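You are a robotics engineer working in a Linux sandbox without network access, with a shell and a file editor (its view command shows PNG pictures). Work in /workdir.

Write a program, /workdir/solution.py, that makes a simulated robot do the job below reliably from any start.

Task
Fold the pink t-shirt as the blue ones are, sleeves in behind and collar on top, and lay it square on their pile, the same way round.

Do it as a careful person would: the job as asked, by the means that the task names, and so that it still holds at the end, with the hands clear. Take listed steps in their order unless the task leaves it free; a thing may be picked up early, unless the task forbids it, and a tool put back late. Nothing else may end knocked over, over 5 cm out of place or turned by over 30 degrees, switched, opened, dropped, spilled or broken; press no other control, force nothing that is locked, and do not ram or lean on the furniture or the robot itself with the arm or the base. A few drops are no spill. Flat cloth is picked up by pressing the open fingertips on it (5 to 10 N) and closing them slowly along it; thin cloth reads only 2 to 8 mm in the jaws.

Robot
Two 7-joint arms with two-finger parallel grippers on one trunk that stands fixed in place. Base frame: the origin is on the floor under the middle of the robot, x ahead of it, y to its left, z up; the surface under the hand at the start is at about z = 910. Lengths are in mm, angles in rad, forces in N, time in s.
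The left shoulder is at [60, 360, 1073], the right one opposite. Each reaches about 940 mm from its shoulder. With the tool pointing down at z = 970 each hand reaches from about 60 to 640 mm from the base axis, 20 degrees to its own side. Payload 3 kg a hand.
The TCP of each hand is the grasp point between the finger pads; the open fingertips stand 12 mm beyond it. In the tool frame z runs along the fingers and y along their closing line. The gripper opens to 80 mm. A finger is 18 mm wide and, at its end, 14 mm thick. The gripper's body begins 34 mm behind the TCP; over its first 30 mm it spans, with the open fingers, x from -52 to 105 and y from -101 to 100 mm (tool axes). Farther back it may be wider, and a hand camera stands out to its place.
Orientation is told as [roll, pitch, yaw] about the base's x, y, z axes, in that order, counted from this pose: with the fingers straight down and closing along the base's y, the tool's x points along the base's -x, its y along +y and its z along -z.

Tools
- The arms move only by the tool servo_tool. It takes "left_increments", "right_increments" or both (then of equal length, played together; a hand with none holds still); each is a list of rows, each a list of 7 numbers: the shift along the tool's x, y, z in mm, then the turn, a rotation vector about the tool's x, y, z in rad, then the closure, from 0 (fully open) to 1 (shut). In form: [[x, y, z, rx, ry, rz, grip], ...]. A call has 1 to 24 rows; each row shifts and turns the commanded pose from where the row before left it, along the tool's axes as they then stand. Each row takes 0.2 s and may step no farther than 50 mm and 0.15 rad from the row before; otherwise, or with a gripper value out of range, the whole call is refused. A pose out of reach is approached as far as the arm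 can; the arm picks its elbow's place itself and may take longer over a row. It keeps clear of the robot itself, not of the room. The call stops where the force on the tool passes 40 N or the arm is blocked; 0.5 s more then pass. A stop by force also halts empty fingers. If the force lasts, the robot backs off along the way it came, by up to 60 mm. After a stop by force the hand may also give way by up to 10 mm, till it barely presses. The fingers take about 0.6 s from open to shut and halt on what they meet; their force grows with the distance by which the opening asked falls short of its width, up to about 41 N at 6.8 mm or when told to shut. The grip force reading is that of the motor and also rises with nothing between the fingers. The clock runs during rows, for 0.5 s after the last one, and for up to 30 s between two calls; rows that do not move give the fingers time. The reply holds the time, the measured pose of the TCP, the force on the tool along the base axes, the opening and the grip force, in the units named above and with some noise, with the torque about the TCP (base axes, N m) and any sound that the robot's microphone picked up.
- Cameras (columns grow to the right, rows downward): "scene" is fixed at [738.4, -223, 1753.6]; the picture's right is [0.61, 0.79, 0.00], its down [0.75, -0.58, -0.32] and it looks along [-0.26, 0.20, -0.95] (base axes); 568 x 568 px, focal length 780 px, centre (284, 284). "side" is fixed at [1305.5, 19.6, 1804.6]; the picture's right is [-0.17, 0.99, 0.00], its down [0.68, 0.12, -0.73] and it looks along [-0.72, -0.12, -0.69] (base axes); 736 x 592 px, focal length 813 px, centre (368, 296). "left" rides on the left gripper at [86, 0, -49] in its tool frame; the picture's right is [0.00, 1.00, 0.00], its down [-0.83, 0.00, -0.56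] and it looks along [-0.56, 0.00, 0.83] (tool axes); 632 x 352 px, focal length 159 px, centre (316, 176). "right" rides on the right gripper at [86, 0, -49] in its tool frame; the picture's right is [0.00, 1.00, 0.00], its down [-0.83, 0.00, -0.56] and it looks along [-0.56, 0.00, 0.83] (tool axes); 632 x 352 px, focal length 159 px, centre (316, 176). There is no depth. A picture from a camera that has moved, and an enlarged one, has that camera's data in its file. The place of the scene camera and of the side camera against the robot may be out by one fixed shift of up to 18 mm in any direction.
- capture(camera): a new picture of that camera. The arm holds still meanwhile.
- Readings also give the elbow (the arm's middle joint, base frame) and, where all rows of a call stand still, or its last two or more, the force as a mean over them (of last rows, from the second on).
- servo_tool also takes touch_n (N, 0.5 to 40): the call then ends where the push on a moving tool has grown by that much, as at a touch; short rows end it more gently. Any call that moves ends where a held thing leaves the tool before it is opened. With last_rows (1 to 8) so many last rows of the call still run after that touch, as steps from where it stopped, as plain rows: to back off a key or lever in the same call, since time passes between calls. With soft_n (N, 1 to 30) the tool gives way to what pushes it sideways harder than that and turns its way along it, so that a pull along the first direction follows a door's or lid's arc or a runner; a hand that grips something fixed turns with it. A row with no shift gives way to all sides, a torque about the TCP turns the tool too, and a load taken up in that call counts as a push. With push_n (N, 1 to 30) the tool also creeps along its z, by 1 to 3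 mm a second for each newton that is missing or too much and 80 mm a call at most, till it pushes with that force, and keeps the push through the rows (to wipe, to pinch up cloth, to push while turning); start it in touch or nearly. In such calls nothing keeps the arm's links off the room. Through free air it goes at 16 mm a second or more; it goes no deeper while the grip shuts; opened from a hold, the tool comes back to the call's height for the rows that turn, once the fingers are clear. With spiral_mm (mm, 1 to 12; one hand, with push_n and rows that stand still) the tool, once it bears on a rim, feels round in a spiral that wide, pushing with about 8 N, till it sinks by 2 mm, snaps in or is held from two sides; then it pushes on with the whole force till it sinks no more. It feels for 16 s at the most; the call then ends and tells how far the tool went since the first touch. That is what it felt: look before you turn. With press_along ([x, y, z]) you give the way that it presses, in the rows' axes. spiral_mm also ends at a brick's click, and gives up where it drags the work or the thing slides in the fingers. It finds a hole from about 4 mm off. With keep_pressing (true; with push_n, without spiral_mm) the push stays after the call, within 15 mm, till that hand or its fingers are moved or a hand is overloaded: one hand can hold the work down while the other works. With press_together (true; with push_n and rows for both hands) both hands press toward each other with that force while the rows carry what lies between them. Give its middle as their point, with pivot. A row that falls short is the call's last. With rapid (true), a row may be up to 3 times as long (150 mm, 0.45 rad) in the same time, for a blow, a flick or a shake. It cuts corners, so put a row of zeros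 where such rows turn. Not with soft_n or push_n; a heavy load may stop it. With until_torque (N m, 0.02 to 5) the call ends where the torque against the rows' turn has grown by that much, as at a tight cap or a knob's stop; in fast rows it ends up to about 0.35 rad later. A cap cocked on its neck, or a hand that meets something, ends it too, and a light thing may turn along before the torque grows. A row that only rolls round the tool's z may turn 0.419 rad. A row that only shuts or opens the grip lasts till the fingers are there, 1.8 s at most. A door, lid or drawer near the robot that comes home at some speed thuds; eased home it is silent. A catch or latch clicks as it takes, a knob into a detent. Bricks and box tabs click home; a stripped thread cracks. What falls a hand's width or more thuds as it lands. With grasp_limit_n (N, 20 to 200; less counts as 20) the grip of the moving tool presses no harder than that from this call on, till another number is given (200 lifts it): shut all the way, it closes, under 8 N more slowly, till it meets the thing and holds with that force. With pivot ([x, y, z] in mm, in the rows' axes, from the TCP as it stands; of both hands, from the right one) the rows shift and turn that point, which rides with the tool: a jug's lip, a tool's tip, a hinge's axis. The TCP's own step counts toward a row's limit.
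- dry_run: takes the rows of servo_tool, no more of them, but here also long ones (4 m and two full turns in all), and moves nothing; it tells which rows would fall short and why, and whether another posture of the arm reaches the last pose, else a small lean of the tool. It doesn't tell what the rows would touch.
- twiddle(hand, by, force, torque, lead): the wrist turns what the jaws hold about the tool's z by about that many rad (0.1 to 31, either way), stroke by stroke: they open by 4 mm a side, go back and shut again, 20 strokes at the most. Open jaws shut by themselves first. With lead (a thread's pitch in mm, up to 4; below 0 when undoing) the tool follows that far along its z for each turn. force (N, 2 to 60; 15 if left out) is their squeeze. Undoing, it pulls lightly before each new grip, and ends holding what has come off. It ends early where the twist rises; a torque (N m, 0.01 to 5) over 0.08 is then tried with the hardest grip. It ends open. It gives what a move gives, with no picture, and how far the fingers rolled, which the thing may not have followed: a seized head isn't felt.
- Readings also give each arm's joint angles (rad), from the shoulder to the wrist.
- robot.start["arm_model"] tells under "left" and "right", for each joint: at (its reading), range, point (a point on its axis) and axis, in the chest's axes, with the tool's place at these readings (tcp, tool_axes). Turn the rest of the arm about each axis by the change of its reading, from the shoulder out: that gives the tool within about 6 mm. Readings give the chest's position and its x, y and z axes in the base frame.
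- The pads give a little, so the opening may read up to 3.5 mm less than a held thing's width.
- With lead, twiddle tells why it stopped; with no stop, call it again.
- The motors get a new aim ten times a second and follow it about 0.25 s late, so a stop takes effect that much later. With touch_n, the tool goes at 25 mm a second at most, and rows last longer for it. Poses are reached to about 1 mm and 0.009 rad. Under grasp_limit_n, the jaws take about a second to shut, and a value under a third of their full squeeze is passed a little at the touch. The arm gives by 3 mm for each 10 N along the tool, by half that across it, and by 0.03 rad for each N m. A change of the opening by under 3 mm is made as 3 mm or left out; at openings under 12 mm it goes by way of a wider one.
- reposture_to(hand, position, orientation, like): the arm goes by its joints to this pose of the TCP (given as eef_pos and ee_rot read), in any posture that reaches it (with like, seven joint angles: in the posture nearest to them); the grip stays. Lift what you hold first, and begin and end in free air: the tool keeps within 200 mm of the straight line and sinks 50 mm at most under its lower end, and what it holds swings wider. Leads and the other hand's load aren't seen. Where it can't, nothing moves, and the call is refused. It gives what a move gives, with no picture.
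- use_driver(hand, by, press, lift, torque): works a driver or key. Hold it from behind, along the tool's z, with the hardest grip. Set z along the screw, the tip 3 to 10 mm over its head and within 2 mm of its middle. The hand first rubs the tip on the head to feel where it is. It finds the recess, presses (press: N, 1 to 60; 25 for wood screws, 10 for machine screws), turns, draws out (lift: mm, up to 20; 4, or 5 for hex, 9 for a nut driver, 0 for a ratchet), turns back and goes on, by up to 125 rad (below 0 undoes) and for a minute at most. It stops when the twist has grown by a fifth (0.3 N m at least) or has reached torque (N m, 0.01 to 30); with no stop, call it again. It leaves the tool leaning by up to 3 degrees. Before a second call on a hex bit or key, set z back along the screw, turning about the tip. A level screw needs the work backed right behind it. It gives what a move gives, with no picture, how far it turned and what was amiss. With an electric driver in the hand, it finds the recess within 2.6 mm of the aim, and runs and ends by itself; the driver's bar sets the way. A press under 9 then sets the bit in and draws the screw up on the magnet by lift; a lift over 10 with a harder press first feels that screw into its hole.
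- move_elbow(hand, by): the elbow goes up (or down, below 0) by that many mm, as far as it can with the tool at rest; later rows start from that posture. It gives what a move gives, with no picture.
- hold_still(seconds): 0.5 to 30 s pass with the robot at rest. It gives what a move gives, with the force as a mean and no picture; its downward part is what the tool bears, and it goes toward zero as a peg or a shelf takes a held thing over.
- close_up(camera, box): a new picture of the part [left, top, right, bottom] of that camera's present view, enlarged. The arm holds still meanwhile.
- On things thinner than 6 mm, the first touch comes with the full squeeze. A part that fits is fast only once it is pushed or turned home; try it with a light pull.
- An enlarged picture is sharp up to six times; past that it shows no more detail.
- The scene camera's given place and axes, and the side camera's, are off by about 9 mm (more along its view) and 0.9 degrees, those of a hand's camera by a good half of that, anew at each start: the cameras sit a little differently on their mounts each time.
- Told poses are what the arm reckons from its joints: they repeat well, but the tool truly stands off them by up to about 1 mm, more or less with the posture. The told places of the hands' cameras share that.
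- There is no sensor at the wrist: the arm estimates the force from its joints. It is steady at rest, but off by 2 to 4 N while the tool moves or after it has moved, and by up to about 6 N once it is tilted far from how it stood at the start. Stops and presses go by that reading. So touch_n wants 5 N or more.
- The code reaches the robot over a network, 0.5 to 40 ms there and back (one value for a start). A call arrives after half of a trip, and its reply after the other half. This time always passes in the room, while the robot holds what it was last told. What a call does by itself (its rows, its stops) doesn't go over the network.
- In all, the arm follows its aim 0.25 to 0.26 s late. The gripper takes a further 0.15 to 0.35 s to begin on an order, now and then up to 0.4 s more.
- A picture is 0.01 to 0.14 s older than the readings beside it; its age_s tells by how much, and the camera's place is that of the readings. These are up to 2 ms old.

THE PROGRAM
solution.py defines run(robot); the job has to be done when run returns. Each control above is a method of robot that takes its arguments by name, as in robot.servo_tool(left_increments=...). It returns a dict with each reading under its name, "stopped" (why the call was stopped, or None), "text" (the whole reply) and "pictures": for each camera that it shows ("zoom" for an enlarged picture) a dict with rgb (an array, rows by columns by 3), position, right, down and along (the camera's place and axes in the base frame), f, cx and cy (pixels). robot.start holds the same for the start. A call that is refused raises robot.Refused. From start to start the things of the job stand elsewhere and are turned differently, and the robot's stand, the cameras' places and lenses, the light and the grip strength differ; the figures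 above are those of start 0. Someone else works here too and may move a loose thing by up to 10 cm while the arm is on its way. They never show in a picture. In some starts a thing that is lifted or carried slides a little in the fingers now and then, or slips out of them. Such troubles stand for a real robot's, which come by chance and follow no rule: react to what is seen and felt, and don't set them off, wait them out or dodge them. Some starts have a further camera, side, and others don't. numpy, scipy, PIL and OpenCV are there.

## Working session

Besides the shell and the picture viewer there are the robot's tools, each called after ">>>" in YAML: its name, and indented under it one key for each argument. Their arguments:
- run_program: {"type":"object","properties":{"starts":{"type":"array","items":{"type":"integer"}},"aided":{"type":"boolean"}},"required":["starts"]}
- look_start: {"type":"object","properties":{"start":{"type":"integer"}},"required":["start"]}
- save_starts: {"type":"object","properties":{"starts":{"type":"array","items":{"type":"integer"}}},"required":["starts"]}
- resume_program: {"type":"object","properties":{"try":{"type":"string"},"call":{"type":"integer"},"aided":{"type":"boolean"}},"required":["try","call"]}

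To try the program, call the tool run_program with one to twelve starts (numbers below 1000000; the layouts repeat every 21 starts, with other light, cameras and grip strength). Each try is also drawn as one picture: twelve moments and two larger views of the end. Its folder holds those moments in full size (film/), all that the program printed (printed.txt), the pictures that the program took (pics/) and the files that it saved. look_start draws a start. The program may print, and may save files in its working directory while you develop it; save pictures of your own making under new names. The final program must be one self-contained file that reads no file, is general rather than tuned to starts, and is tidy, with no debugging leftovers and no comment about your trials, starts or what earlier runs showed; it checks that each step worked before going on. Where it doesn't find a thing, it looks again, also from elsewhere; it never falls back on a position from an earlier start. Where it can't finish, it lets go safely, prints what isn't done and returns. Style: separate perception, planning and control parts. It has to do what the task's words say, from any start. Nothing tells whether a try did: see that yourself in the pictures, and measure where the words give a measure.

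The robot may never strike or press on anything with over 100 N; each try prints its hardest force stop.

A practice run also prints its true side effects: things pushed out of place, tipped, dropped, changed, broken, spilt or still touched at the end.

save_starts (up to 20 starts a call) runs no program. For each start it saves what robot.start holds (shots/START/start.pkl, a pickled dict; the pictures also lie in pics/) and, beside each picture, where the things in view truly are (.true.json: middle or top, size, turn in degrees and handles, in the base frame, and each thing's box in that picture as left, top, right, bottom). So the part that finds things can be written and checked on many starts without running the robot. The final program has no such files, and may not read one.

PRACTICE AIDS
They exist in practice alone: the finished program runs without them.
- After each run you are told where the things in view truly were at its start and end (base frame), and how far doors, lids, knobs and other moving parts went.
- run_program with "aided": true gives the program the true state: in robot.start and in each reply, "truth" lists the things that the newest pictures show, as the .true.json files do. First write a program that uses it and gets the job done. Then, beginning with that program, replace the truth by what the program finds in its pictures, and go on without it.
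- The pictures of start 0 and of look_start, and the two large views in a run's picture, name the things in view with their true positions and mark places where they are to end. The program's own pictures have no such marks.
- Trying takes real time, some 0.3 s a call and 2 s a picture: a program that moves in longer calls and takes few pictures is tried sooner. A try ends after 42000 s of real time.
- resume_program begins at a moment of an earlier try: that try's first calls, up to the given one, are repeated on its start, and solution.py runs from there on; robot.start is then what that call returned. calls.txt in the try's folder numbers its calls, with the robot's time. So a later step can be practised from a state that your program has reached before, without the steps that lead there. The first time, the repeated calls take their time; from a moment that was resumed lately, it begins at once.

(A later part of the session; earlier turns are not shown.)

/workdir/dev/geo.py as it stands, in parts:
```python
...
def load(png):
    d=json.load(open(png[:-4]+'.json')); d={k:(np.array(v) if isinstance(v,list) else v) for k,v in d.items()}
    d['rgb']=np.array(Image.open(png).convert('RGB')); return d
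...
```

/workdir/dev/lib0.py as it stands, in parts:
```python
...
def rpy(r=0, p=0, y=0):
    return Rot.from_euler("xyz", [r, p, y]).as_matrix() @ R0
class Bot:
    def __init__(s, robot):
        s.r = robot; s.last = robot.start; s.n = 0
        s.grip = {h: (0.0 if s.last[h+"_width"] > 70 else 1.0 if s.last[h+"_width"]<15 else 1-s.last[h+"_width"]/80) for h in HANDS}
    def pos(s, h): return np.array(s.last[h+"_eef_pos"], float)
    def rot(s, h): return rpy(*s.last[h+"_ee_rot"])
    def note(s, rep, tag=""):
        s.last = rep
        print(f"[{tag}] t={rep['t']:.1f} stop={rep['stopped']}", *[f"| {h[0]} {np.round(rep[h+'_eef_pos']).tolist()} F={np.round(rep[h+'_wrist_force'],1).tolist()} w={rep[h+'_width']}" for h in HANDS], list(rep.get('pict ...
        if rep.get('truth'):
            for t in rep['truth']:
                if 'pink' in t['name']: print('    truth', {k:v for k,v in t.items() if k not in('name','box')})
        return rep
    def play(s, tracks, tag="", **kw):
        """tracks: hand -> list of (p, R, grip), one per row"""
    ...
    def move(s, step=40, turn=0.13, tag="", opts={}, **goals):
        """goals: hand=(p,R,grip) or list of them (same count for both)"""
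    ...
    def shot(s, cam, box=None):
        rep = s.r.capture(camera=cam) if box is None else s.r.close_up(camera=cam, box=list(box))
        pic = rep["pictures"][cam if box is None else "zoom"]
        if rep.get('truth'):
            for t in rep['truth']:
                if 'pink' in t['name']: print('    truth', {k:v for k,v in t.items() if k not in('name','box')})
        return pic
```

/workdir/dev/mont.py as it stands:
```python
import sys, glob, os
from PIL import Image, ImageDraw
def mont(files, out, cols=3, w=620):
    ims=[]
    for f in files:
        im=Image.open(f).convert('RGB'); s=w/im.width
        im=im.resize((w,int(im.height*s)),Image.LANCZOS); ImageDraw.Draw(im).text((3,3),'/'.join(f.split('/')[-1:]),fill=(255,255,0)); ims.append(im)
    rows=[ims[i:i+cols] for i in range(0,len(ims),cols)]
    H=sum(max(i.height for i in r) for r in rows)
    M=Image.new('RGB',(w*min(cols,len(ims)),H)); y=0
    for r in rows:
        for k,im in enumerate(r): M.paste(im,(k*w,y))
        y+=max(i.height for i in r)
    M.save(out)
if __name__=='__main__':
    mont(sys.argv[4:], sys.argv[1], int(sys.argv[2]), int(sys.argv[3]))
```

View /workdir/tmp/a.png

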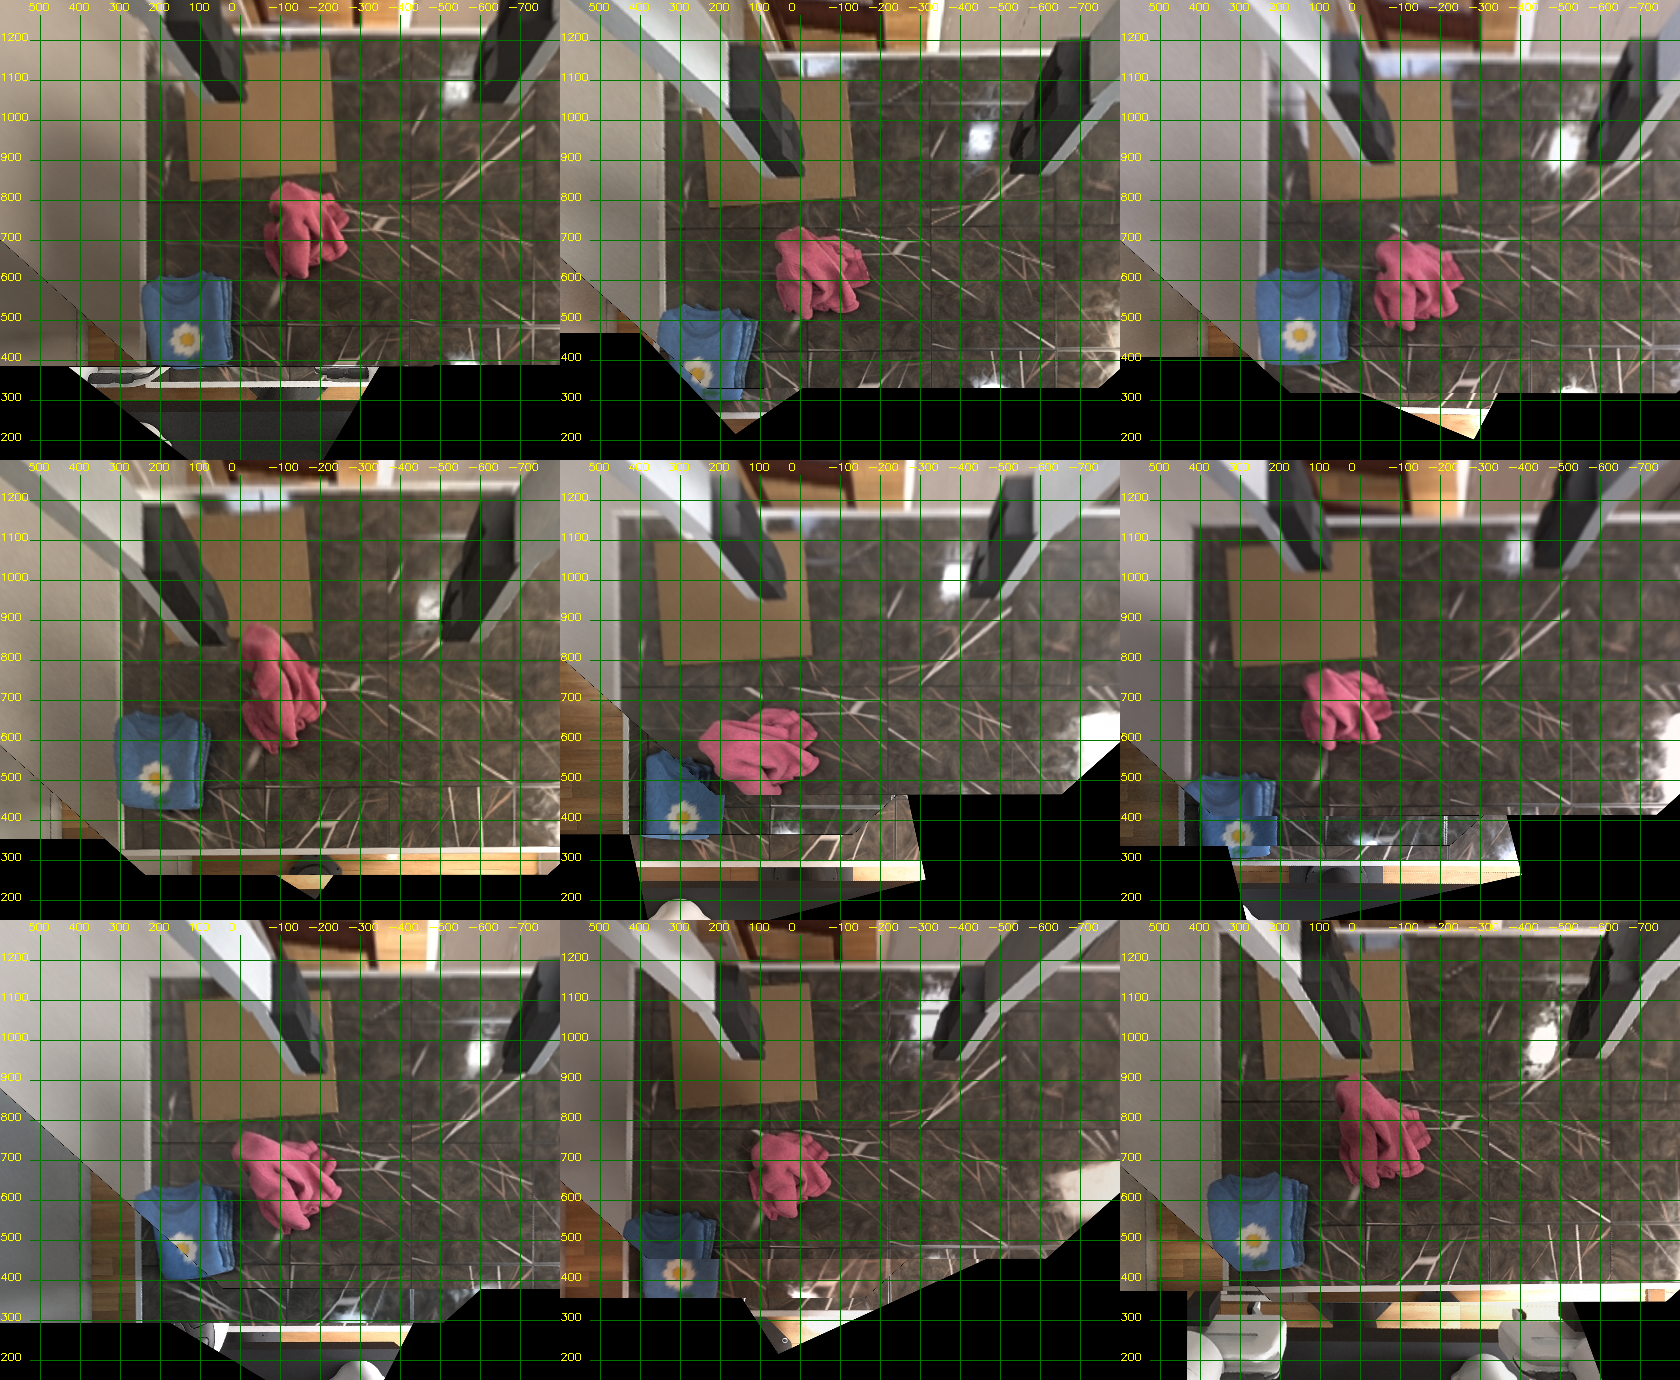

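View /workdir/tmp/b.png

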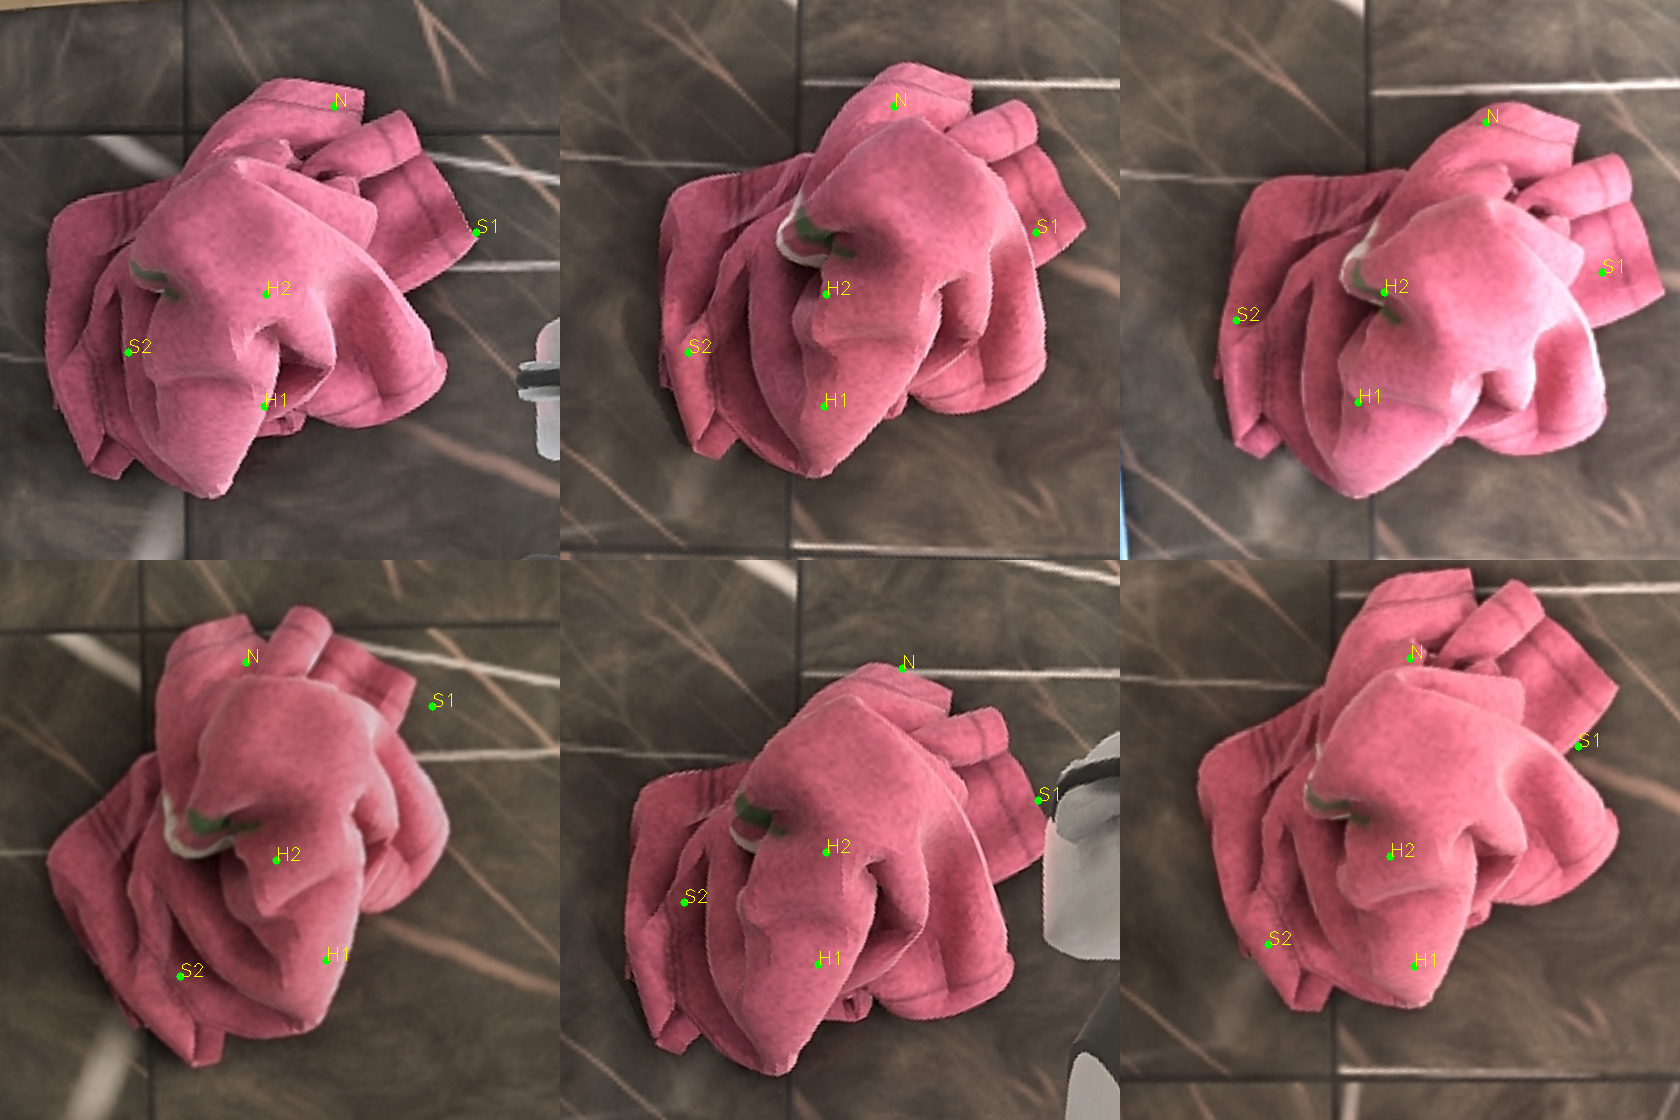

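```bash
cd /workdir; which gcc g++ cc clang tcc rustc go; python3 -m pip list 2>/dev/null | head -40; cat > dev/kin.py <<'E'
import numpy as np, pickle
from scipy.spatial.transform import Rotation as Rot
class Arm:
    def __init__(s, m, chest=np.array([0,0,1073.0])):
        s.at=np.array(m['at']); s.rng=np.array(m['range']); s.pt=np.array(m['point'])+chest; s.ax=np.array(m['axis']); s.ax/=np.linalg.norm(s.ax,axis=1)[:,None]
        s.tcp=np.array(m['tcp'])+chest; s.R=np.array(m['tool_axes']).T
    def fk(s,q):
        R=np.eye(3); t=np.zeros(3); P=[];A=[]
        for i in range(7):
            P.append(R@s.pt[i]+t); A.append(R@s.ax[i])
            Q=Rot.from_rotvec(s.ax[i]*(q[i]-s.at[i])).as_matrix()
            t=t+R@(s.pt[i]-Q@s.pt[i]); R=R@Q
        return R@s.tcp+t, R@s.R, np.array(P), np.array(A)
    def ik(s,p,R,q=None,it=60):
        q=s.at.copy() if q is None else q.copy()
        for _ in range(it):
            x,Q,P,A=s.fk(q); e=np.r_[(p-x),300*Rot.from_matrix(R@Q.T).as_rotvec()]
            if np.linalg.norm(e)<0.5: break
            J=np.vstack([np.cross(A,x-P).T,300*A.T])
            dq=J.T@np.linalg.solve(J@J.T+400*np.eye(6),e); dq*=min(1,0.3/np.abs(dq).max())
            q=np.clip(q+dq,s.rng[:,0],s.rng[:,1])
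        return q,np.linalg.norm(e)
def arms(i=0):
    d=pickle.load(open(f'/workdir/shots/{i}/start.pkl','rb')); return {h:Arm(d['arm_model'][h]) for h in ('left','right')}
E
cat > tmp/k.py <<'E'
import sys; sys.path.insert(0,'dev')
from kin import *; from lib0 import rpy
A=arms()
for h,p,R in [('right',[560,-250,1600],rpy(0,-1.2,0)),('right',[520,-250,1600],rpy(0,-0.8,0)),('right',[500,-250,1550],rpy(0,-0.6,0)),('right',[450,-300,1500],rpy(0,0,0)),('right',[450,-300,1450],rpy(0,0,0)),('left',[600,-100,1400],rpy(0,0,0)),('left',[600,-100,1400],rpy(-.7,-.7,0)),('left',[700,-130,922],rpy()),('left',[500,-280,922],rpy())]:
    q,e=A[h].ik(np.array(p,float),R); print(h,p,np.round(q,2),round(e,1))
E
python3 tmp/k.py
cat > dev/e2.py <<'E'
def pinch(b, pts, z=922, pre=0.35, push=7):
    b.move(tag='over', **{h:([p[0],p[1],z+130],R,pre) for h,(p,R) in pts.items()})
    b.move(tag='down', step=30, **{h:([p[0],p[1],z+8],R,pre) for h,(p,R) in pts.items()})
    b.play({h:[(b.pos(h),b.rot(h),pre)]*4 for h in pts}, 'press', push_n=push)
    b.play({h:[(b.pos(h),b.rot(h),g) for g in np.linspace(pre,1,7)[1:]] for h in pts}, 'close', push_n=push)
def run(robot):
    b = Bot(robot)
    t0=time.time(); print('clock',t0)
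    pk=[t for t in robot.start['truth'] if 'pink' in t['name']][0]
    c=np.array(pk['centre']); S1,S2=np.array(pk['own_corners'][2:]); N=np.array(pk['neck'])
    v={658:0,570:1,566:2}[int(c[0])]
    if v==0:
        u=(c-S1); u[2]=0; u/=np.linalg.norm(u)
        pinch(b,{'right':(S1+u*12,rpy(0,0,0.3))})
        b.shot('right')
        b.move(right=[([S1[0],S1[1],1100],None),([520,-300,1600],rpy(0,-0.9,0))],left=[(None,),([480,130,1300],rpy(-1.0,0,0)@Rot.from_euler('z',np.pi/2).as_matrix())],tag='up')
        b.shot('left',(156,90,476,266)); b.shot('side')
    if v==1:
        pinch(b,{'right':(N,rpy(0,0,-1.2))})
        b.shot('right')
        b.move(right=[([N[0],N[1],1100],None),([520,-300,1500],rpy(0,-0.5,0))],left=[(None,),([480,130,1300],rpy(-1.0,0,0)@Rot.from_euler('z',np.pi/2).as_matrix())],tag='up')
        b.shot('left',(156,90,476,266)); b.shot('side')
    if v==2:
        u=(c-S1); u[2]=0; u/=np.linalg.norm(u)
        b.move(left=([450,250,1250],rpy()))
        pinch(b,{'right':(S1+u*12,rpy(0,0,0.3))})
        b.move(right=[([S1[0],S1[1]-50,960],None),([600,-450,960],None)],tag='drag')
        b.shot('left',(0,0,320,180)); b.shot('scene')
    print('wall',time.time()-t0,time.time())
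E
cat dev/lib0.py dev/e2.py > solution.py; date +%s
```

```text
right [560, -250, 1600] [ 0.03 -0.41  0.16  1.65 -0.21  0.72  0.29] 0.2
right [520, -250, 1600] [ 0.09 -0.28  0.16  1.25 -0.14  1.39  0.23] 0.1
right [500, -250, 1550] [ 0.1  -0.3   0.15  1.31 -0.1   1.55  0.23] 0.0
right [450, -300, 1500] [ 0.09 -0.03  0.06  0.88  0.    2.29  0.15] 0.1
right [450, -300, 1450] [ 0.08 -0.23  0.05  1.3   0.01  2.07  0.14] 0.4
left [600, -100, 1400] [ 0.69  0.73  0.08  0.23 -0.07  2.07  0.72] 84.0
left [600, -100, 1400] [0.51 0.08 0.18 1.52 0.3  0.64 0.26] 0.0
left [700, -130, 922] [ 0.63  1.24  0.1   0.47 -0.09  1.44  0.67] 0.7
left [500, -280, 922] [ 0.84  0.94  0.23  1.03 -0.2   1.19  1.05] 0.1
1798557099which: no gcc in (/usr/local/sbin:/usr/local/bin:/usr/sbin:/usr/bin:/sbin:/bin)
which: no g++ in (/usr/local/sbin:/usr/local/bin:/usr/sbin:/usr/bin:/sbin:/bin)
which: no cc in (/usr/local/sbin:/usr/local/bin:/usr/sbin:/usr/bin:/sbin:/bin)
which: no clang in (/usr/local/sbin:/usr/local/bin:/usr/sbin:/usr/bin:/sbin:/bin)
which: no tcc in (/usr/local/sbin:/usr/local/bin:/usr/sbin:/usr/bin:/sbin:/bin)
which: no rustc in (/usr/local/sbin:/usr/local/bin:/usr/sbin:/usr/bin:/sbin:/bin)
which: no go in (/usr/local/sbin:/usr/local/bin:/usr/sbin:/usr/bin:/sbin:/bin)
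```

>>> run_program:
  starts: [2,4,9]
  aided: true

```text
start 2: the program ran to its end; ended at 12 s after 8 calls; force stops 0; side effects: child tee is still touched; picture: runs/004_start2/film.png
truly, at the start (base frame, mm): pink t-shirt middle [658.0, -101.0, 944.0], its own corners (two of the hem, then the upper outer ends) [[595.0, -93.0, 912.0], [651.0, -94.0, 911.0], [682.0, -199.0, 911.0], [622.0, -25.0, 911.0]], the middle of its top edge [745.0, -128.0, 911.0], 20% lying open; folded blue t-shirt middle [424.0, 166.0, 941.0], turned -88.0 degrees; folded blue t-shirt middle [434.0, 171.0, 920.0], turned -91.0 degrees
truly, at the end (base frame, mm): pink t-shirt middle [539.0, -303.0, 1335.0], its own corners (two of the hem, then the upper outer ends) [[487.0, -282.0, 1117.0], [556.0, -350.0, 1275.0], [532.0, -300.0, 1581.0], [555.0, -361.0, 1138.0]], the middle of its top edge [479.0, -289.0, 1367.0], 10% lying open; folded blue t-shirt middle [424.0, 166.0, 941.0], turned -88.0 degrees; folded blue t-shirt middle [434.0, 171.0, 920.0], turned -91.0 degrees
0.21, 'neck': [748.0, -130.0, 912.0]}
[press] t=4.9 stop=None | l [559.0, 130.0, 1232.0] F=[0.3, -0.1, 0.8] w=80.1 | r [680.0, -187.0, 933.0] F=[0.3, -0.8, 7.3] w=51.9 []
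    truth {'centre': [658.0, -104.0, 932.0], 'corners': [[556.0, -76.0, 921.0], [605.0, -191.0, 913.0], [760.0, -156.0, 912.0], [694.0, -6.0, 922.0]], 'top_z': 986.0, 'own_corners': [[593.0, -93.0, 912.0], [647.0, -94.0, 911.0], [677.0, -198.0, 911.0], [622.0, -25.0, 911.0]], 'lies_open': 0.21, 'neck': [748.0, -130.0, 912.0]}
[close] t=7.6 stop=None | l [559.0, 130.0, 1232.0] F=[0.2, -0.1, 0.8] w=80.1 | r [680.0, -186.0, 929.0] F=[-1.2, -0.4, 6.5] w=3.0 []
    truth {'centre': [660.0, -109.0, 932.0], 'corners': [[572.0, -23.0, 914.0], [594.0, -192.0, 921.0], [765.0, -158.0, 912.0], [694.0, -8.0, 922.0]], 'top_z': 980.0, 'own_corners': [[593.0, -95.0, 912.0], [649.0, -100.0, 911.0], [672.0, -189.0, 911.0], [622.0, -25.0, 911.0]], 'lies_open': 0.21, 'neck': [752.0, -132.0, 912.0]}
    truth {'centre': [660.0, -109.0, 932.0], 'corners': [[572.0, -23.0, 914.0], [594.0, -192.0, 921.0], [765.0, -158.0, 912.0], [694.0, -8.0, 922.0]], 'top_z': 980.0, 'own_corners': [[593.0, -95.0, 912.0], [649.0, -100.0, 911.0], [672.0, -189.0, 911.0], [622.0, -25.0, 911.0]], 'lies_open': 0.21, 'neck': [752.0, -132.0, 912.0]}
[up] t=12.0 stop=None | l [480.0, 130.0, 1300.0] F=[-1.2, -0.2, -0.8] w=80.1 | r [523.0, -300.0, 1599.0] F=[-2.3, -2.1, 1.3] w=3.0 []
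    truth {'centre': [541.0, -305.0, 1335.0], 'corners': [[471.0, -267.0, 1148.0], [476.0, -337.0, 1329.0], [587.0, -365.0, 1139.0], [586.0, -232.0, 1199.0]], 'top_z': 1607.0, 'own_corners': [[494.0, -283.0, 1115.0], [558.0, -352.0, 1276.0], [532.0, -300.0, 1581.0], [559.0, -365.0, 1139.0]], 'lies_open': 0.1, 'neck': [478.0, -293.0, 1367.0]}
    truth {'centre': [540.0, -305.0, 1335.0], 'corners': [[468.0, -267.0, 1149.0], [475.0, -336.0, 1330.0], [585.0, -364.0, 1139.0], [584.0, -231.0, 1199.0]], 'top_z': 1606.0, 'own_corners': [[491.0, -284.0, 1116.0], [557.0, -352.0, 1276.0], [532.0, -300.0, 1581.0], [557.0, -364.0, 1139.0]], 'lies_open': 0.09, 'neck': [478.0, -292.0, 1367.0]}
    truth {'centre': [539.0, -304.0, 1335.0], 'corners': [[466.0, -265.0, 1150.0], [475.0, -334.0, 1329.0], [583.0, -361.0, 1138.0], [581.0, -230.0, 1199.0]], 'top_z': 1606.0, 'own_corners': [[487.0, -283.0, 1117.0], [556.0, -351.0, 1275.0], [532.0, -300.0, 1581.0], [555.0, -362.0, 1139.0]], 'lies_open': 0.1, 'neck': [479.0, -290.0, 1367.0]}
wall 181.55940890312195 1798557306.4391758

start 4: the program ran to its end; ended at 13 s after 8 calls; force stops 0; side effects: child tee is still touched; picture: runs/004_start4/film.png
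truly, at the start (base frame, mm): pink t-shirt middle [570.0, -149.0, 944.0], its own corners (two of the hem, then the upper outer ends) [[507.0, -141.0, 912.0], [563.0, -142.0, 911.0], [594.0, -247.0, 911.0], [534.0, -73.0, 911.0]], the middle of its top edge [657.0, -176.0, 911.0], 20% lying open; folded blue t-shirt middle [501.0, 103.0, 941.0], turned -87.0 degrees; folded blue t-shirt middle [512.0, 108.0, 920.0], turned -90.0 degrees
truly, at the end (base frame, mm): pink t-shirt middle [496.0, -311.0, 1303.0], its own corners (two of the hem, then the upper outer ends) [[478.0, -309.0, 1076.0], [481.0, -364.0, 1116.0], [525.0, -316.0, 1318.0], [567.0, -317.0, 1243.0]], the middle of its top edge [525.0, -299.0, 1474.0], 10% lying open; folded blue t-shirt middle [501.0, 103.0, 941.0], turned -87.0 degrees; folded blue t-shirt middle [512.0, 108.0, 920.0], turned -90.0 degrees
2, 'neck': [662.0, -179.0, 912.0]}
[press] t=5.5 stop=None | l [587.0, 105.0, 1235.0] F=[0.9, 0.4, -1.1] w=79.9 | r [658.0, -177.0, 928.0] F=[0.0, -0.2, 6.4] w=51.9 []
    truth {'centre': [571.0, -150.0, 938.0], 'corners': [[481.0, -79.0, 912.0], [595.0, -261.0, 918.0], [684.0, -179.0, 917.0], [606.0, -54.0, 922.0]], 'top_z': 1015.0, 'own_corners': [[507.0, -141.0, 912.0], [563.0, -142.0, 911.0], [592.0, -249.0, 911.0], [534.0, -73.0, 911.0]], 'lies_open': 0.2, 'neck': [662.0, -179.0, 911.0]}
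[close] t=8.8 stop=None | l [587.0, 105.0, 1235.0] F=[0.4, 0.2, -0.9] w=79.9 | r [658.0, -177.0, 928.0] F=[0.2, 0.1, 6.5] w=5.3 []
    truth {'centre': [577.0, -150.0, 938.0], 'corners': [[483.0, -73.0, 914.0], [525.0, -240.0, 913.0], [673.0, -211.0, 920.0], [605.0, -51.0, 921.0]], 'top_z': 1015.0, 'own_corners': [[507.0, -141.0, 912.0], [563.0, -143.0, 911.0], [615.0, -245.0, 911.0], [535.0, -73.0, 911.0]], 'lies_open': 0.2, 'neck': [656.0, -171.0, 911.0]}
    truth {'centre': [577.0, -150.0, 938.0], 'corners': [[483.0, -73.0, 914.0], [525.0, -240.0, 913.0], [673.0, -211.0, 920.0], [605.0, -51.0, 921.0]], 'top_z': 1015.0, 'own_corners': [[507.0, -141.0, 912.0], [563.0, -143.0, 911.0], [615.0, -245.0, 911.0], [535.0, -73.0, 911.0]], 'lies_open': 0.2, 'neck': [656.0, -171.0, 911.0]}
[up] t=13.2 stop=None | l [480.0, 130.0, 1300.0] F=[1.6, 2.5, 0.1] w=79.9 | r [521.0, -300.0, 1495.0] F=[0.3, -1.0, -2.1] w=4.9 []
    truth {'centre': [494.0, -313.0, 1303.0], 'corners': [[436.0, -264.0, 1213.0], [412.0, -384.0, 1125.0], [570.0, -341.0, 1338.0], [534.0, -266.0, 1445.0]], 'top_z': 1510.0, 'own_corners': [[468.0, -314.0, 1076.0], [483.0, -371.0, 1116.0], [524.0, -317.0, 1318.0], [567.0, -318.0, 1242.0]], 'lies_open': 0.11, 'neck': [526.0, -299.0, 1474.0]}
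    truth {'centre': [494.0, -313.0, 1303.0], 'corners': [[441.0, -258.0, 1221.0], [415.0, -383.0, 1124.0], [571.0, -339.0, 1338.0], [534.0, -266.0, 1445.0]], 'top_z': 1510.0, 'own_corners': [[471.0, -312.0, 1075.0], [480.0, -369.0, 1116.0], [525.0, -317.0, 1318.0], [567.0, -319.0, 1242.0]], 'lies_open': 0.11, 'neck': [526.0, -299.0, 1474.0]}
    truth {'centre': [495.0, -312.0, 1303.0], 'corners': [[442.0, -257.0, 1221.0], [417.0, -381.0, 1123.0], [571.0, -338.0, 1339.0], [534.0, -266.0, 1445.0]], 'top_z': 1510.0, 'own_corners': [[476.0, -310.0, 1076.0], [481.0, -366.0, 1116.0], [525.0, -317.0, 1318.0], [567.0, -318.0, 1243.0]], 'lies_open': 0.1, 'neck': [525.0, -299.0, 1474.0]}
wall 203.84257197380066 1798557328.4492528

start 9: the program ran to its end; ended at 10 s after 8 calls; force stops 0; side effects: child tee is still touched; picture: runs/004_start9/film.png
truly, at the start (base frame, mm): pink t-shirt middle [566.0, -47.0, 944.0], its own corners (two of the hem, then the upper outer ends) [[505.0, -26.0, 912.0], [560.0, -39.0, 911.0], [570.0, -148.0, 911.0], [546.0, 35.0, 911.0]], the middle of its top edge [645.0, -90.0, 911.0], 20% lying open; folded blue t-shirt middle [426.0, 185.0, 941.0], turned -82.0 degrees; folded blue t-shirt middle [438.0, 196.0, 920.0], turned -84.0 degrees
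truly, at the end (base frame, mm): pink t-shirt middle [583.0, -222.0, 927.0], its own corners (two of the hem, then the upper outer ends) [[525.0, -80.0, 912.0], [563.0, -172.0, 911.0], [595.0, -454.0, 940.0], [606.0, -48.0, 911.0]], the middle of its top edge [703.0, -258.0, 912.0], 43% lying open; folded blue t-shirt middle [426.0, 185.0, 941.0], turned -82.0 degrees; folded blue t-shirt middle [438.0, 196.0, 920.0], turned -84.0 degrees
51.0] F=[-0.5, -2.1, -2.1] w=80.0 | r [570.0, -136.0, 932.0] F=[0.5, -3.3, 2.2] w=51.9 []
    truth {'centre': [566.0, -50.0, 933.0], 'corners': [[493.0, 40.0, 912.0], [498.0, -124.0, 912.0], [656.0, -122.0, 912.0], [620.0, 39.0, 921.0]], 'top_z': 994.0, 'own_corners': [[505.0, -26.0, 912.0], [558.0, -38.0, 911.0], [566.0, -146.0, 911.0], [546.0, 35.0, 911.0]], 'lies_open': 0.21, 'neck': [650.0, -93.0, 912.0]}
[press] t=5.3 stop=None | l [450.0, 250.0, 1251.0] F=[-0.2, -2.2, -2.5] w=80.0 | r [570.0, -136.0, 931.0] F=[0.5, -3.4, 6.1] w=51.9 []
    truth {'centre': [566.0, -50.0, 932.0], 'corners': [[493.0, 40.0, 912.0], [498.0, -123.0, 912.0], [656.0, -122.0, 912.0], [620.0, 39.0, 921.0]], 'top_z': 993.0, 'own_corners': [[505.0, -26.0, 912.0], [558.0, -38.0, 911.0], [566.0, -146.0, 911.0], [546.0, 35.0, 911.0]], 'lies_open': 0.21, 'neck': [650.0, -93.0, 912.0]}
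[close] t=7.2 stop=None | l [450.0, 250.0, 1251.0] F=[-0.1, -2.2, -2.4] w=80.0 | r [570.0, -135.0, 929.0] F=[-1.7, -1.4, 5.9] w=4.1 []
    truth {'centre': [568.0, -57.0, 932.0], 'corners': [[498.0, 47.0, 915.0], [492.0, -132.0, 921.0], [665.0, -123.0, 912.0], [620.0, 37.0, 922.0]], 'top_z': 989.0, 'own_corners': [[503.0, -29.0, 912.0], [559.0, -49.0, 911.0], [567.0, -137.0, 910.0], [546.0, 35.0, 911.0]], 'lies_open': 0.21, 'neck': [657.0, -95.0, 912.0]}
[drag] t=9.5 stop=None | l [450.0, 250.0, 1251.0] F=[-0.2, -1.5, -2.3] w=80.0 | r [598.0, -452.0, 959.0] F=[0.4, 0.4, -3.5] w=4.1 []
    truth {'centre': [583.0, -222.0, 927.0], 'corners': [[452.0, -186.0, 915.0], [588.0, -457.0, 939.0], [708.0, -314.0, 912.0], [601.0, -21.0, 918.0]], 'top_z': 967.0, 'own_corners': [[525.0, -80.0, 912.0], [563.0, -172.0, 911.0], [595.0, -454.0, 940.0], [606.0, -48.0, 911.0]], 'lies_open': 0.43, 'neck': [703.0, -258.0, 912.0]}
    truth {'centre': [583.0, -222.0, 927.0], 'corners': [[452.0, -186.0, 915.0], [588.0, -457.0, 939.0], [708.0, -314.0, 912.0], [601.0, -21.0, 918.0]], 'top_z': 967.0, 'own_corners': [[525.0, -80.0, 912.0], [563.0, -172.0, 911.0], [595.0, -454.0, 940.0], [606.0, -48.0, 911.0]], 'lies_open': 0.43, 'neck': [703.0, -258.0, 912.0]}
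    truth {'centre': [583.0, -222.0, 927.0], 'corners': [[452.0, -186.0, 915.0], [588.0, -457.0, 939.0], [708.0, -314.0, 912.0], [601.0, -21.0, 918.0]], 'top_z': 967.0, 'own_corners': [[525.0, -80.0, 912.0], [563.0, -172.0, 911.0], [595.0, -454.0, 940.0], [606.0, -48.0, 911.0]], 'lies_open': 0.43, 'neck': [703.0, -258.0, 912.0]}
wall 132.7200059890747 1798557256.6394923
```

```bash
cd /workdir; python3 dev/mont.py tmp/a.png 3 600 runs/004_start2/pics/*[1-9]_*.png  runs/004_start4/pics/*[1-9]_*.png runs/004_start9/pics/*[1-9]_*.png; ls runs/004*/pics/*.png | grep -v 000_; grep -h clock runs/004*/printed.txt
```

```text
runs/004_start2/pics/006_right.png
runs/004_start2/pics/008_zoom.png
runs/004_start2/pics/009_side.png
runs/004_start4/pics/006_right.png
runs/004_start4/pics/009_zoom.png
runs/004_start4/pics/010_side.png
runs/004_start9/pics/008_zoom.png
runs/004_start9/pics/009_scene.png
clock 1798557124.8797655
clock 1798557124.6066794
clock 1798557123.9194844
```

View /workdir/tmp/a.png

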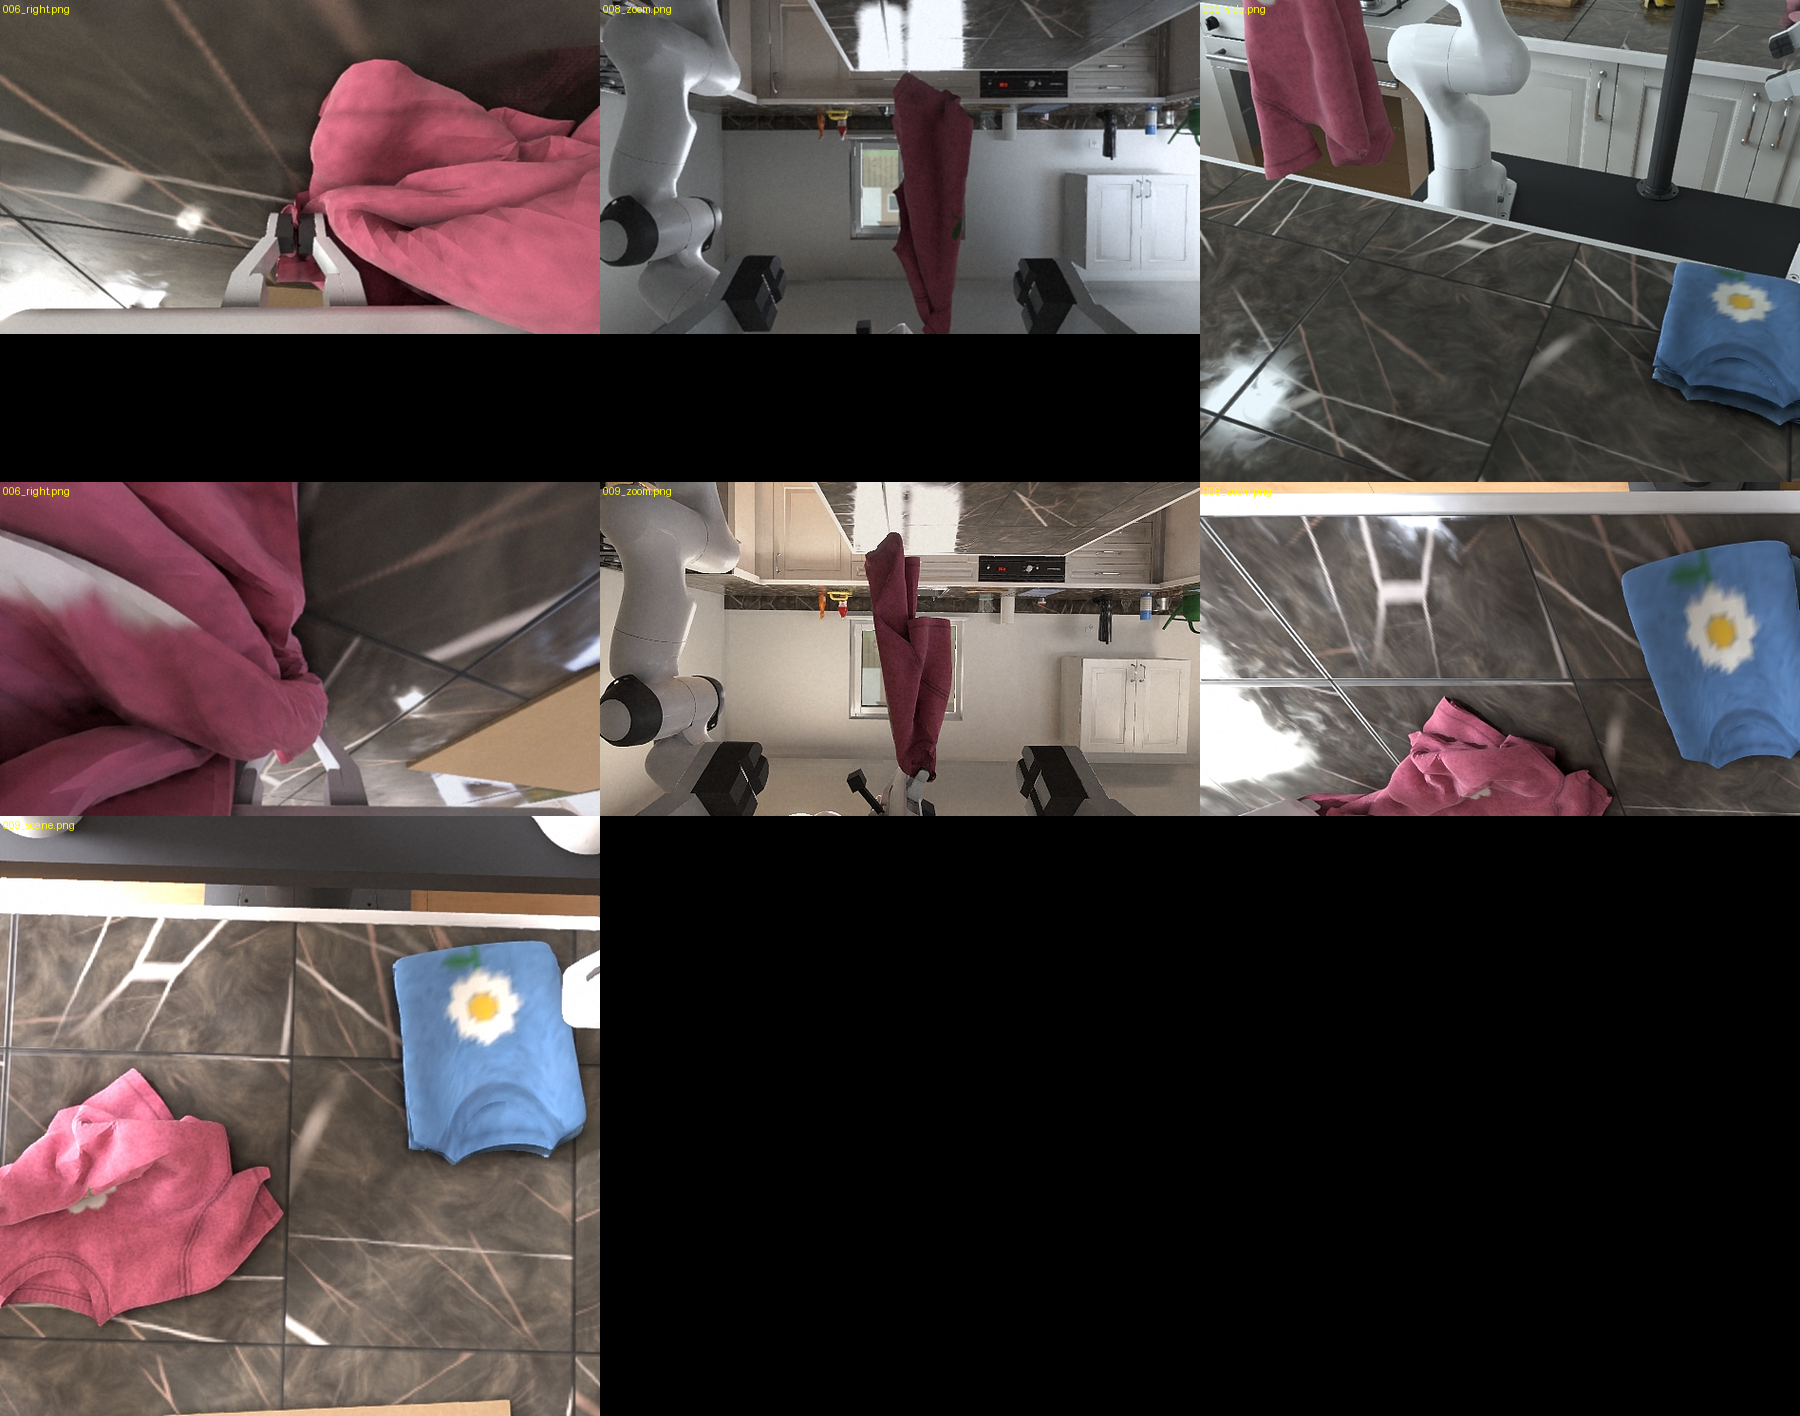

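```bash
cd /workdir; python3 - <<'E'
s=open('dev/lib0.py').read()
s=s.replace("class Bot:","LOG=open('log.txt','w')\ndef log(*a):\n    print(*a,file=LOG,flush=True)\ndef pink(rep):\n    for t in rep.get('truth') or []:\n        if 'pink' in t['name']: return t\ndef tlog(rep):\n    t=pink(rep)\n    if t: log('    truth H',t['own_corners'][:2],'S',t['own_corners'][2:],'N',t['neck'],t['lies_open'],t['top_z'])\nclass Bot:")
s=s.replace('''        print(f"[{tag}]''','''        log(f"[{tag}]''').replace(", list(rep.get('pictures',{})), flush=True)",")")
old='''        if rep.get('truth'):
            for t in rep['truth']:
                if 'pink' in t['name']: print('    truth', {k:v for k,v in t.items() if k not in('name','box')})
'''
s=s.replace(old,"        tlog(rep)\n",1).replace(old,"")
s+='''
def pinch(b, pts, z=922, pre=0.35, push=7):
    b.move(tag='down', **{h:[([p[0],p[1],z+100],R,pre),([p[0],p[1],z+10],R,pre)] for h,(p,R) in pts.items()})
    b.play({h:[(b.pos(h),b.rot(h),pre)]*3 for h in pts}, 'press', push_n=push)
    b.play({h:[(b.pos(h),b.rot(h),g) for g in np.linspace(pre,1,7)[1:]] for h in pts}, 'close', push_n=push)
def RZ(a): return Rot.from_euler('z',a).as_matrix()
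'''
open('dev/lib0.py','w').write(s)
E
cat > dev/e3.py <<'E'
def run(robot):
    b = Bot(robot)
    pk=pink(robot.start)
    S1,S2=np.array(pk['own_corners'][2:]); N=np.array(pk['neck'])
    pinch(b,{'left':(S2+[12,-12,0],rpy(0,0,-0.6))})
    b.move(left=[([S2[0],S2[1],1000],),([620,-20,1400],rpy(0,-0.4,-0.3))],right=[([600,-450,1000],),([620,-450,1400],rpy(0,-0.4,0.3))],tag='up')
    b.shot('side')
    b.move(left=([620,0,1400],),right=([620,-470,1400],),tag='stretch',step=10)
    b.shot('side'); b.shot('left')
    b.move(left=[([400,-30,1340],rpy(0,0,-0.3)),([520,-30,1100],),([700,-30,950],)],right=[([400,-500,1340],rpy(0,0,0.3)),([520,-500,1100],),([700,-500,950],)],tag='lay')
    b.move(left=[(None,None,0.6)],right=[(None,None,0.6)],tag='open')
    b.move(left=[([690,-30,1100],),([500,200,1300],)],right=[([690,-500,1100],),([480,-260,1420],rpy(0,0.3,0),0)],tag='away')
    b.shot('right'); b.shot('right',(166,20,466,230)); b.shot('scene')
E
cat dev/lib0.py dev/e3.py > solution.py
```

```text
(no output)
```

>>> resume_program:
  try: "004_start9"
  call: 8
  aided: true

```text
start 9: the program ran to its end; ended at 35 s after 14 calls; force stops 0; side effects: none; picture: runs/005_start9/film.png
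truly, at the start (base frame, mm): pink t-shirt middle [566.0, -47.0, 944.0], its own corners (two of the hem, then the upper outer ends) [[505.0, -26.0, 912.0], [560.0, -39.0, 911.0], [570.0, -148.0, 911.0], [546.0, 35.0, 911.0]], the middle of its top edge [645.0, -90.0, 911.0], 20% lying open; folded blue t-shirt middle [426.0, 185.0, 941.0], turned -82.0 degrees; folded blue t-shirt middle [438.0, 196.0, 920.0], turned -84.0 degrees
truly, at the end (base frame, mm): pink t-shirt middle [656.0, -118.0, 923.0], its own corners (two of the hem, then the upper outer ends) [[443.0, -92.0, 912.0], [620.0, -304.0, 912.0], [808.0, -70.0, 915.0], [688.0, 15.0, 922.0]], the middle of its top edge [636.0, -115.0, 921.0], 54% lying open; folded blue t-shirt middle [426.0, 185.0, 941.0], turned -82.0 degrees; folded blue t-shirt middle [438.0, 196.0, 920.0], turned -84.0 degrees
```

```bash
cd /workdir; ls runs/005_start9 runs/005_start9/pics/*.png; cat runs/005_start9/log.txt; python3 dev/mont.py tmp/a.png 3 500 $(ls runs/005_start9/pics/*.png | tail -6)
```

```text
runs/005_start9/pics/010_scene.png
runs/005_start9/pics/016_side.png
runs/005_start9/pics/018_side.png
runs/005_start9/pics/019_left.png
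runs/005_start9/pics/025_right.png
runs/005_start9/pics/026_zoom.png
runs/005_start9/pics/027_scene.png

runs/005_start9:
calls.txt
film
film.png
log.txt
pics
printed.txt
solution.py
[down] t=12.9 stop=None | l [617.0, -59.0, 931.0] F=[-2.2, -1.5, -3.7] w=51.9 | r [598.0, -451.0, 958.0] F=[0.3, -2.2, -0.2] w=4.1
    truth H [[525.0, -80.0, 912.0], [563.0, -172.0, 911.0]] S [[595.0, -453.0, 939.0], [606.0, -48.0, 911.0]] N [703.0, -258.0, 912.0] 0.42 967.0
[press] t=14.0 stop=None | l [618.0, -60.0, 925.0] F=[-1.8, -0.3, 9.4] w=51.9 | r [598.0, -451.0, 958.0] F=[0.3, -2.2, -0.2] w=4.1
    truth H [[525.0, -80.0, 912.0], [563.0, -172.0, 911.0]] S [[595.0, -453.0, 940.0], [606.0, -49.0, 911.0]] N [703.0, -258.0, 912.0] 0.42 967.0
[close] t=20.9 stop=None | l [617.0, -61.0, 926.0] F=[-2.6, -3.8, 7.7] w=7.5 | r [598.0, -451.0, 958.0] F=[0.7, -2.2, -0.3] w=4.1
    truth H [[526.0, -77.0, 912.0], [563.0, -171.0, 911.0]] S [[595.0, -453.0, 939.0], [608.0, -52.0, 911.0]] N [703.0, -254.0, 912.0] 0.41 966.0
[up] t=24.1 stop=None | l [621.0, -22.0, 1394.0] F=[-0.7, -4.2, -2.9] w=4.1 | r [621.0, -449.0, 1400.0] F=[1.4, -0.6, -3.7] w=4.1
    truth H [[617.0, -71.0, 1094.0], [633.0, -362.0, 1110.0]] S [[625.0, -449.0, 1381.0], [615.0, -19.0, 1375.0]] N [655.0, -218.0, 1305.0] 0.16 1406.0
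[stretch] t=25.3 stop=None | l [618.0, -3.0, 1400.0] F=[-0.1, -12.1, -2.6] w=4.1 | r [620.0, -466.0, 1401.0] F=[0.2, 10.5, -2.0] w=4.6
    truth H [[612.0, -66.0, 1110.0], [633.0, -350.0, 1123.0]] S [[624.0, -465.0, 1382.0], [612.0, 0.0, 1380.0]] N [657.0, -218.0, 1330.0] 0.17 1411.0
[lay] t=29.7 stop=None | l [701.0, -31.0, 954.0] F=[-1.8, -14.5, -0.2] w=4.1 | r [701.0, -501.0, 951.0] F=[-0.3, 11.0, -1.4] w=4.6
    truth H [[473.0, -96.0, 912.0], [533.0, -355.0, 912.0]] S [[699.0, -502.0, 932.0], [688.0, -26.0, 938.0]] N [669.0, -249.0, 913.0] 0.57 965.0
[open] t=31.4 stop=None | l [701.0, -31.0, 954.0] F=[-0.5, -2.1, -2.2] w=32.2 | r [702.0, -501.0, 951.0] F=[0.1, -1.8, -1.6] w=31.6
    truth H [[443.0, -92.0, 912.0], [620.0, -304.0, 912.0]] S [[808.0, -70.0, 915.0], [688.0, -13.0, 935.0]] N [636.0, -116.0, 921.0] 0.53 963.0
[away] t=35.2 stop=None | l [503.0, 203.0, 1300.0] F=[-1.0, -2.4, -3.2] w=32.2 | r [482.0, -262.0, 1418.0] F=[1.7, -0.7, -1.6] w=80.0
    truth H [[443.0, -92.0, 912.0], [620.0, -304.0, 912.0]] S [[808.0, -70.0, 915.0], [688.0, 15.0, 922.0]] N [636.0, -115.0, 921.0] 0.54 963.0
```

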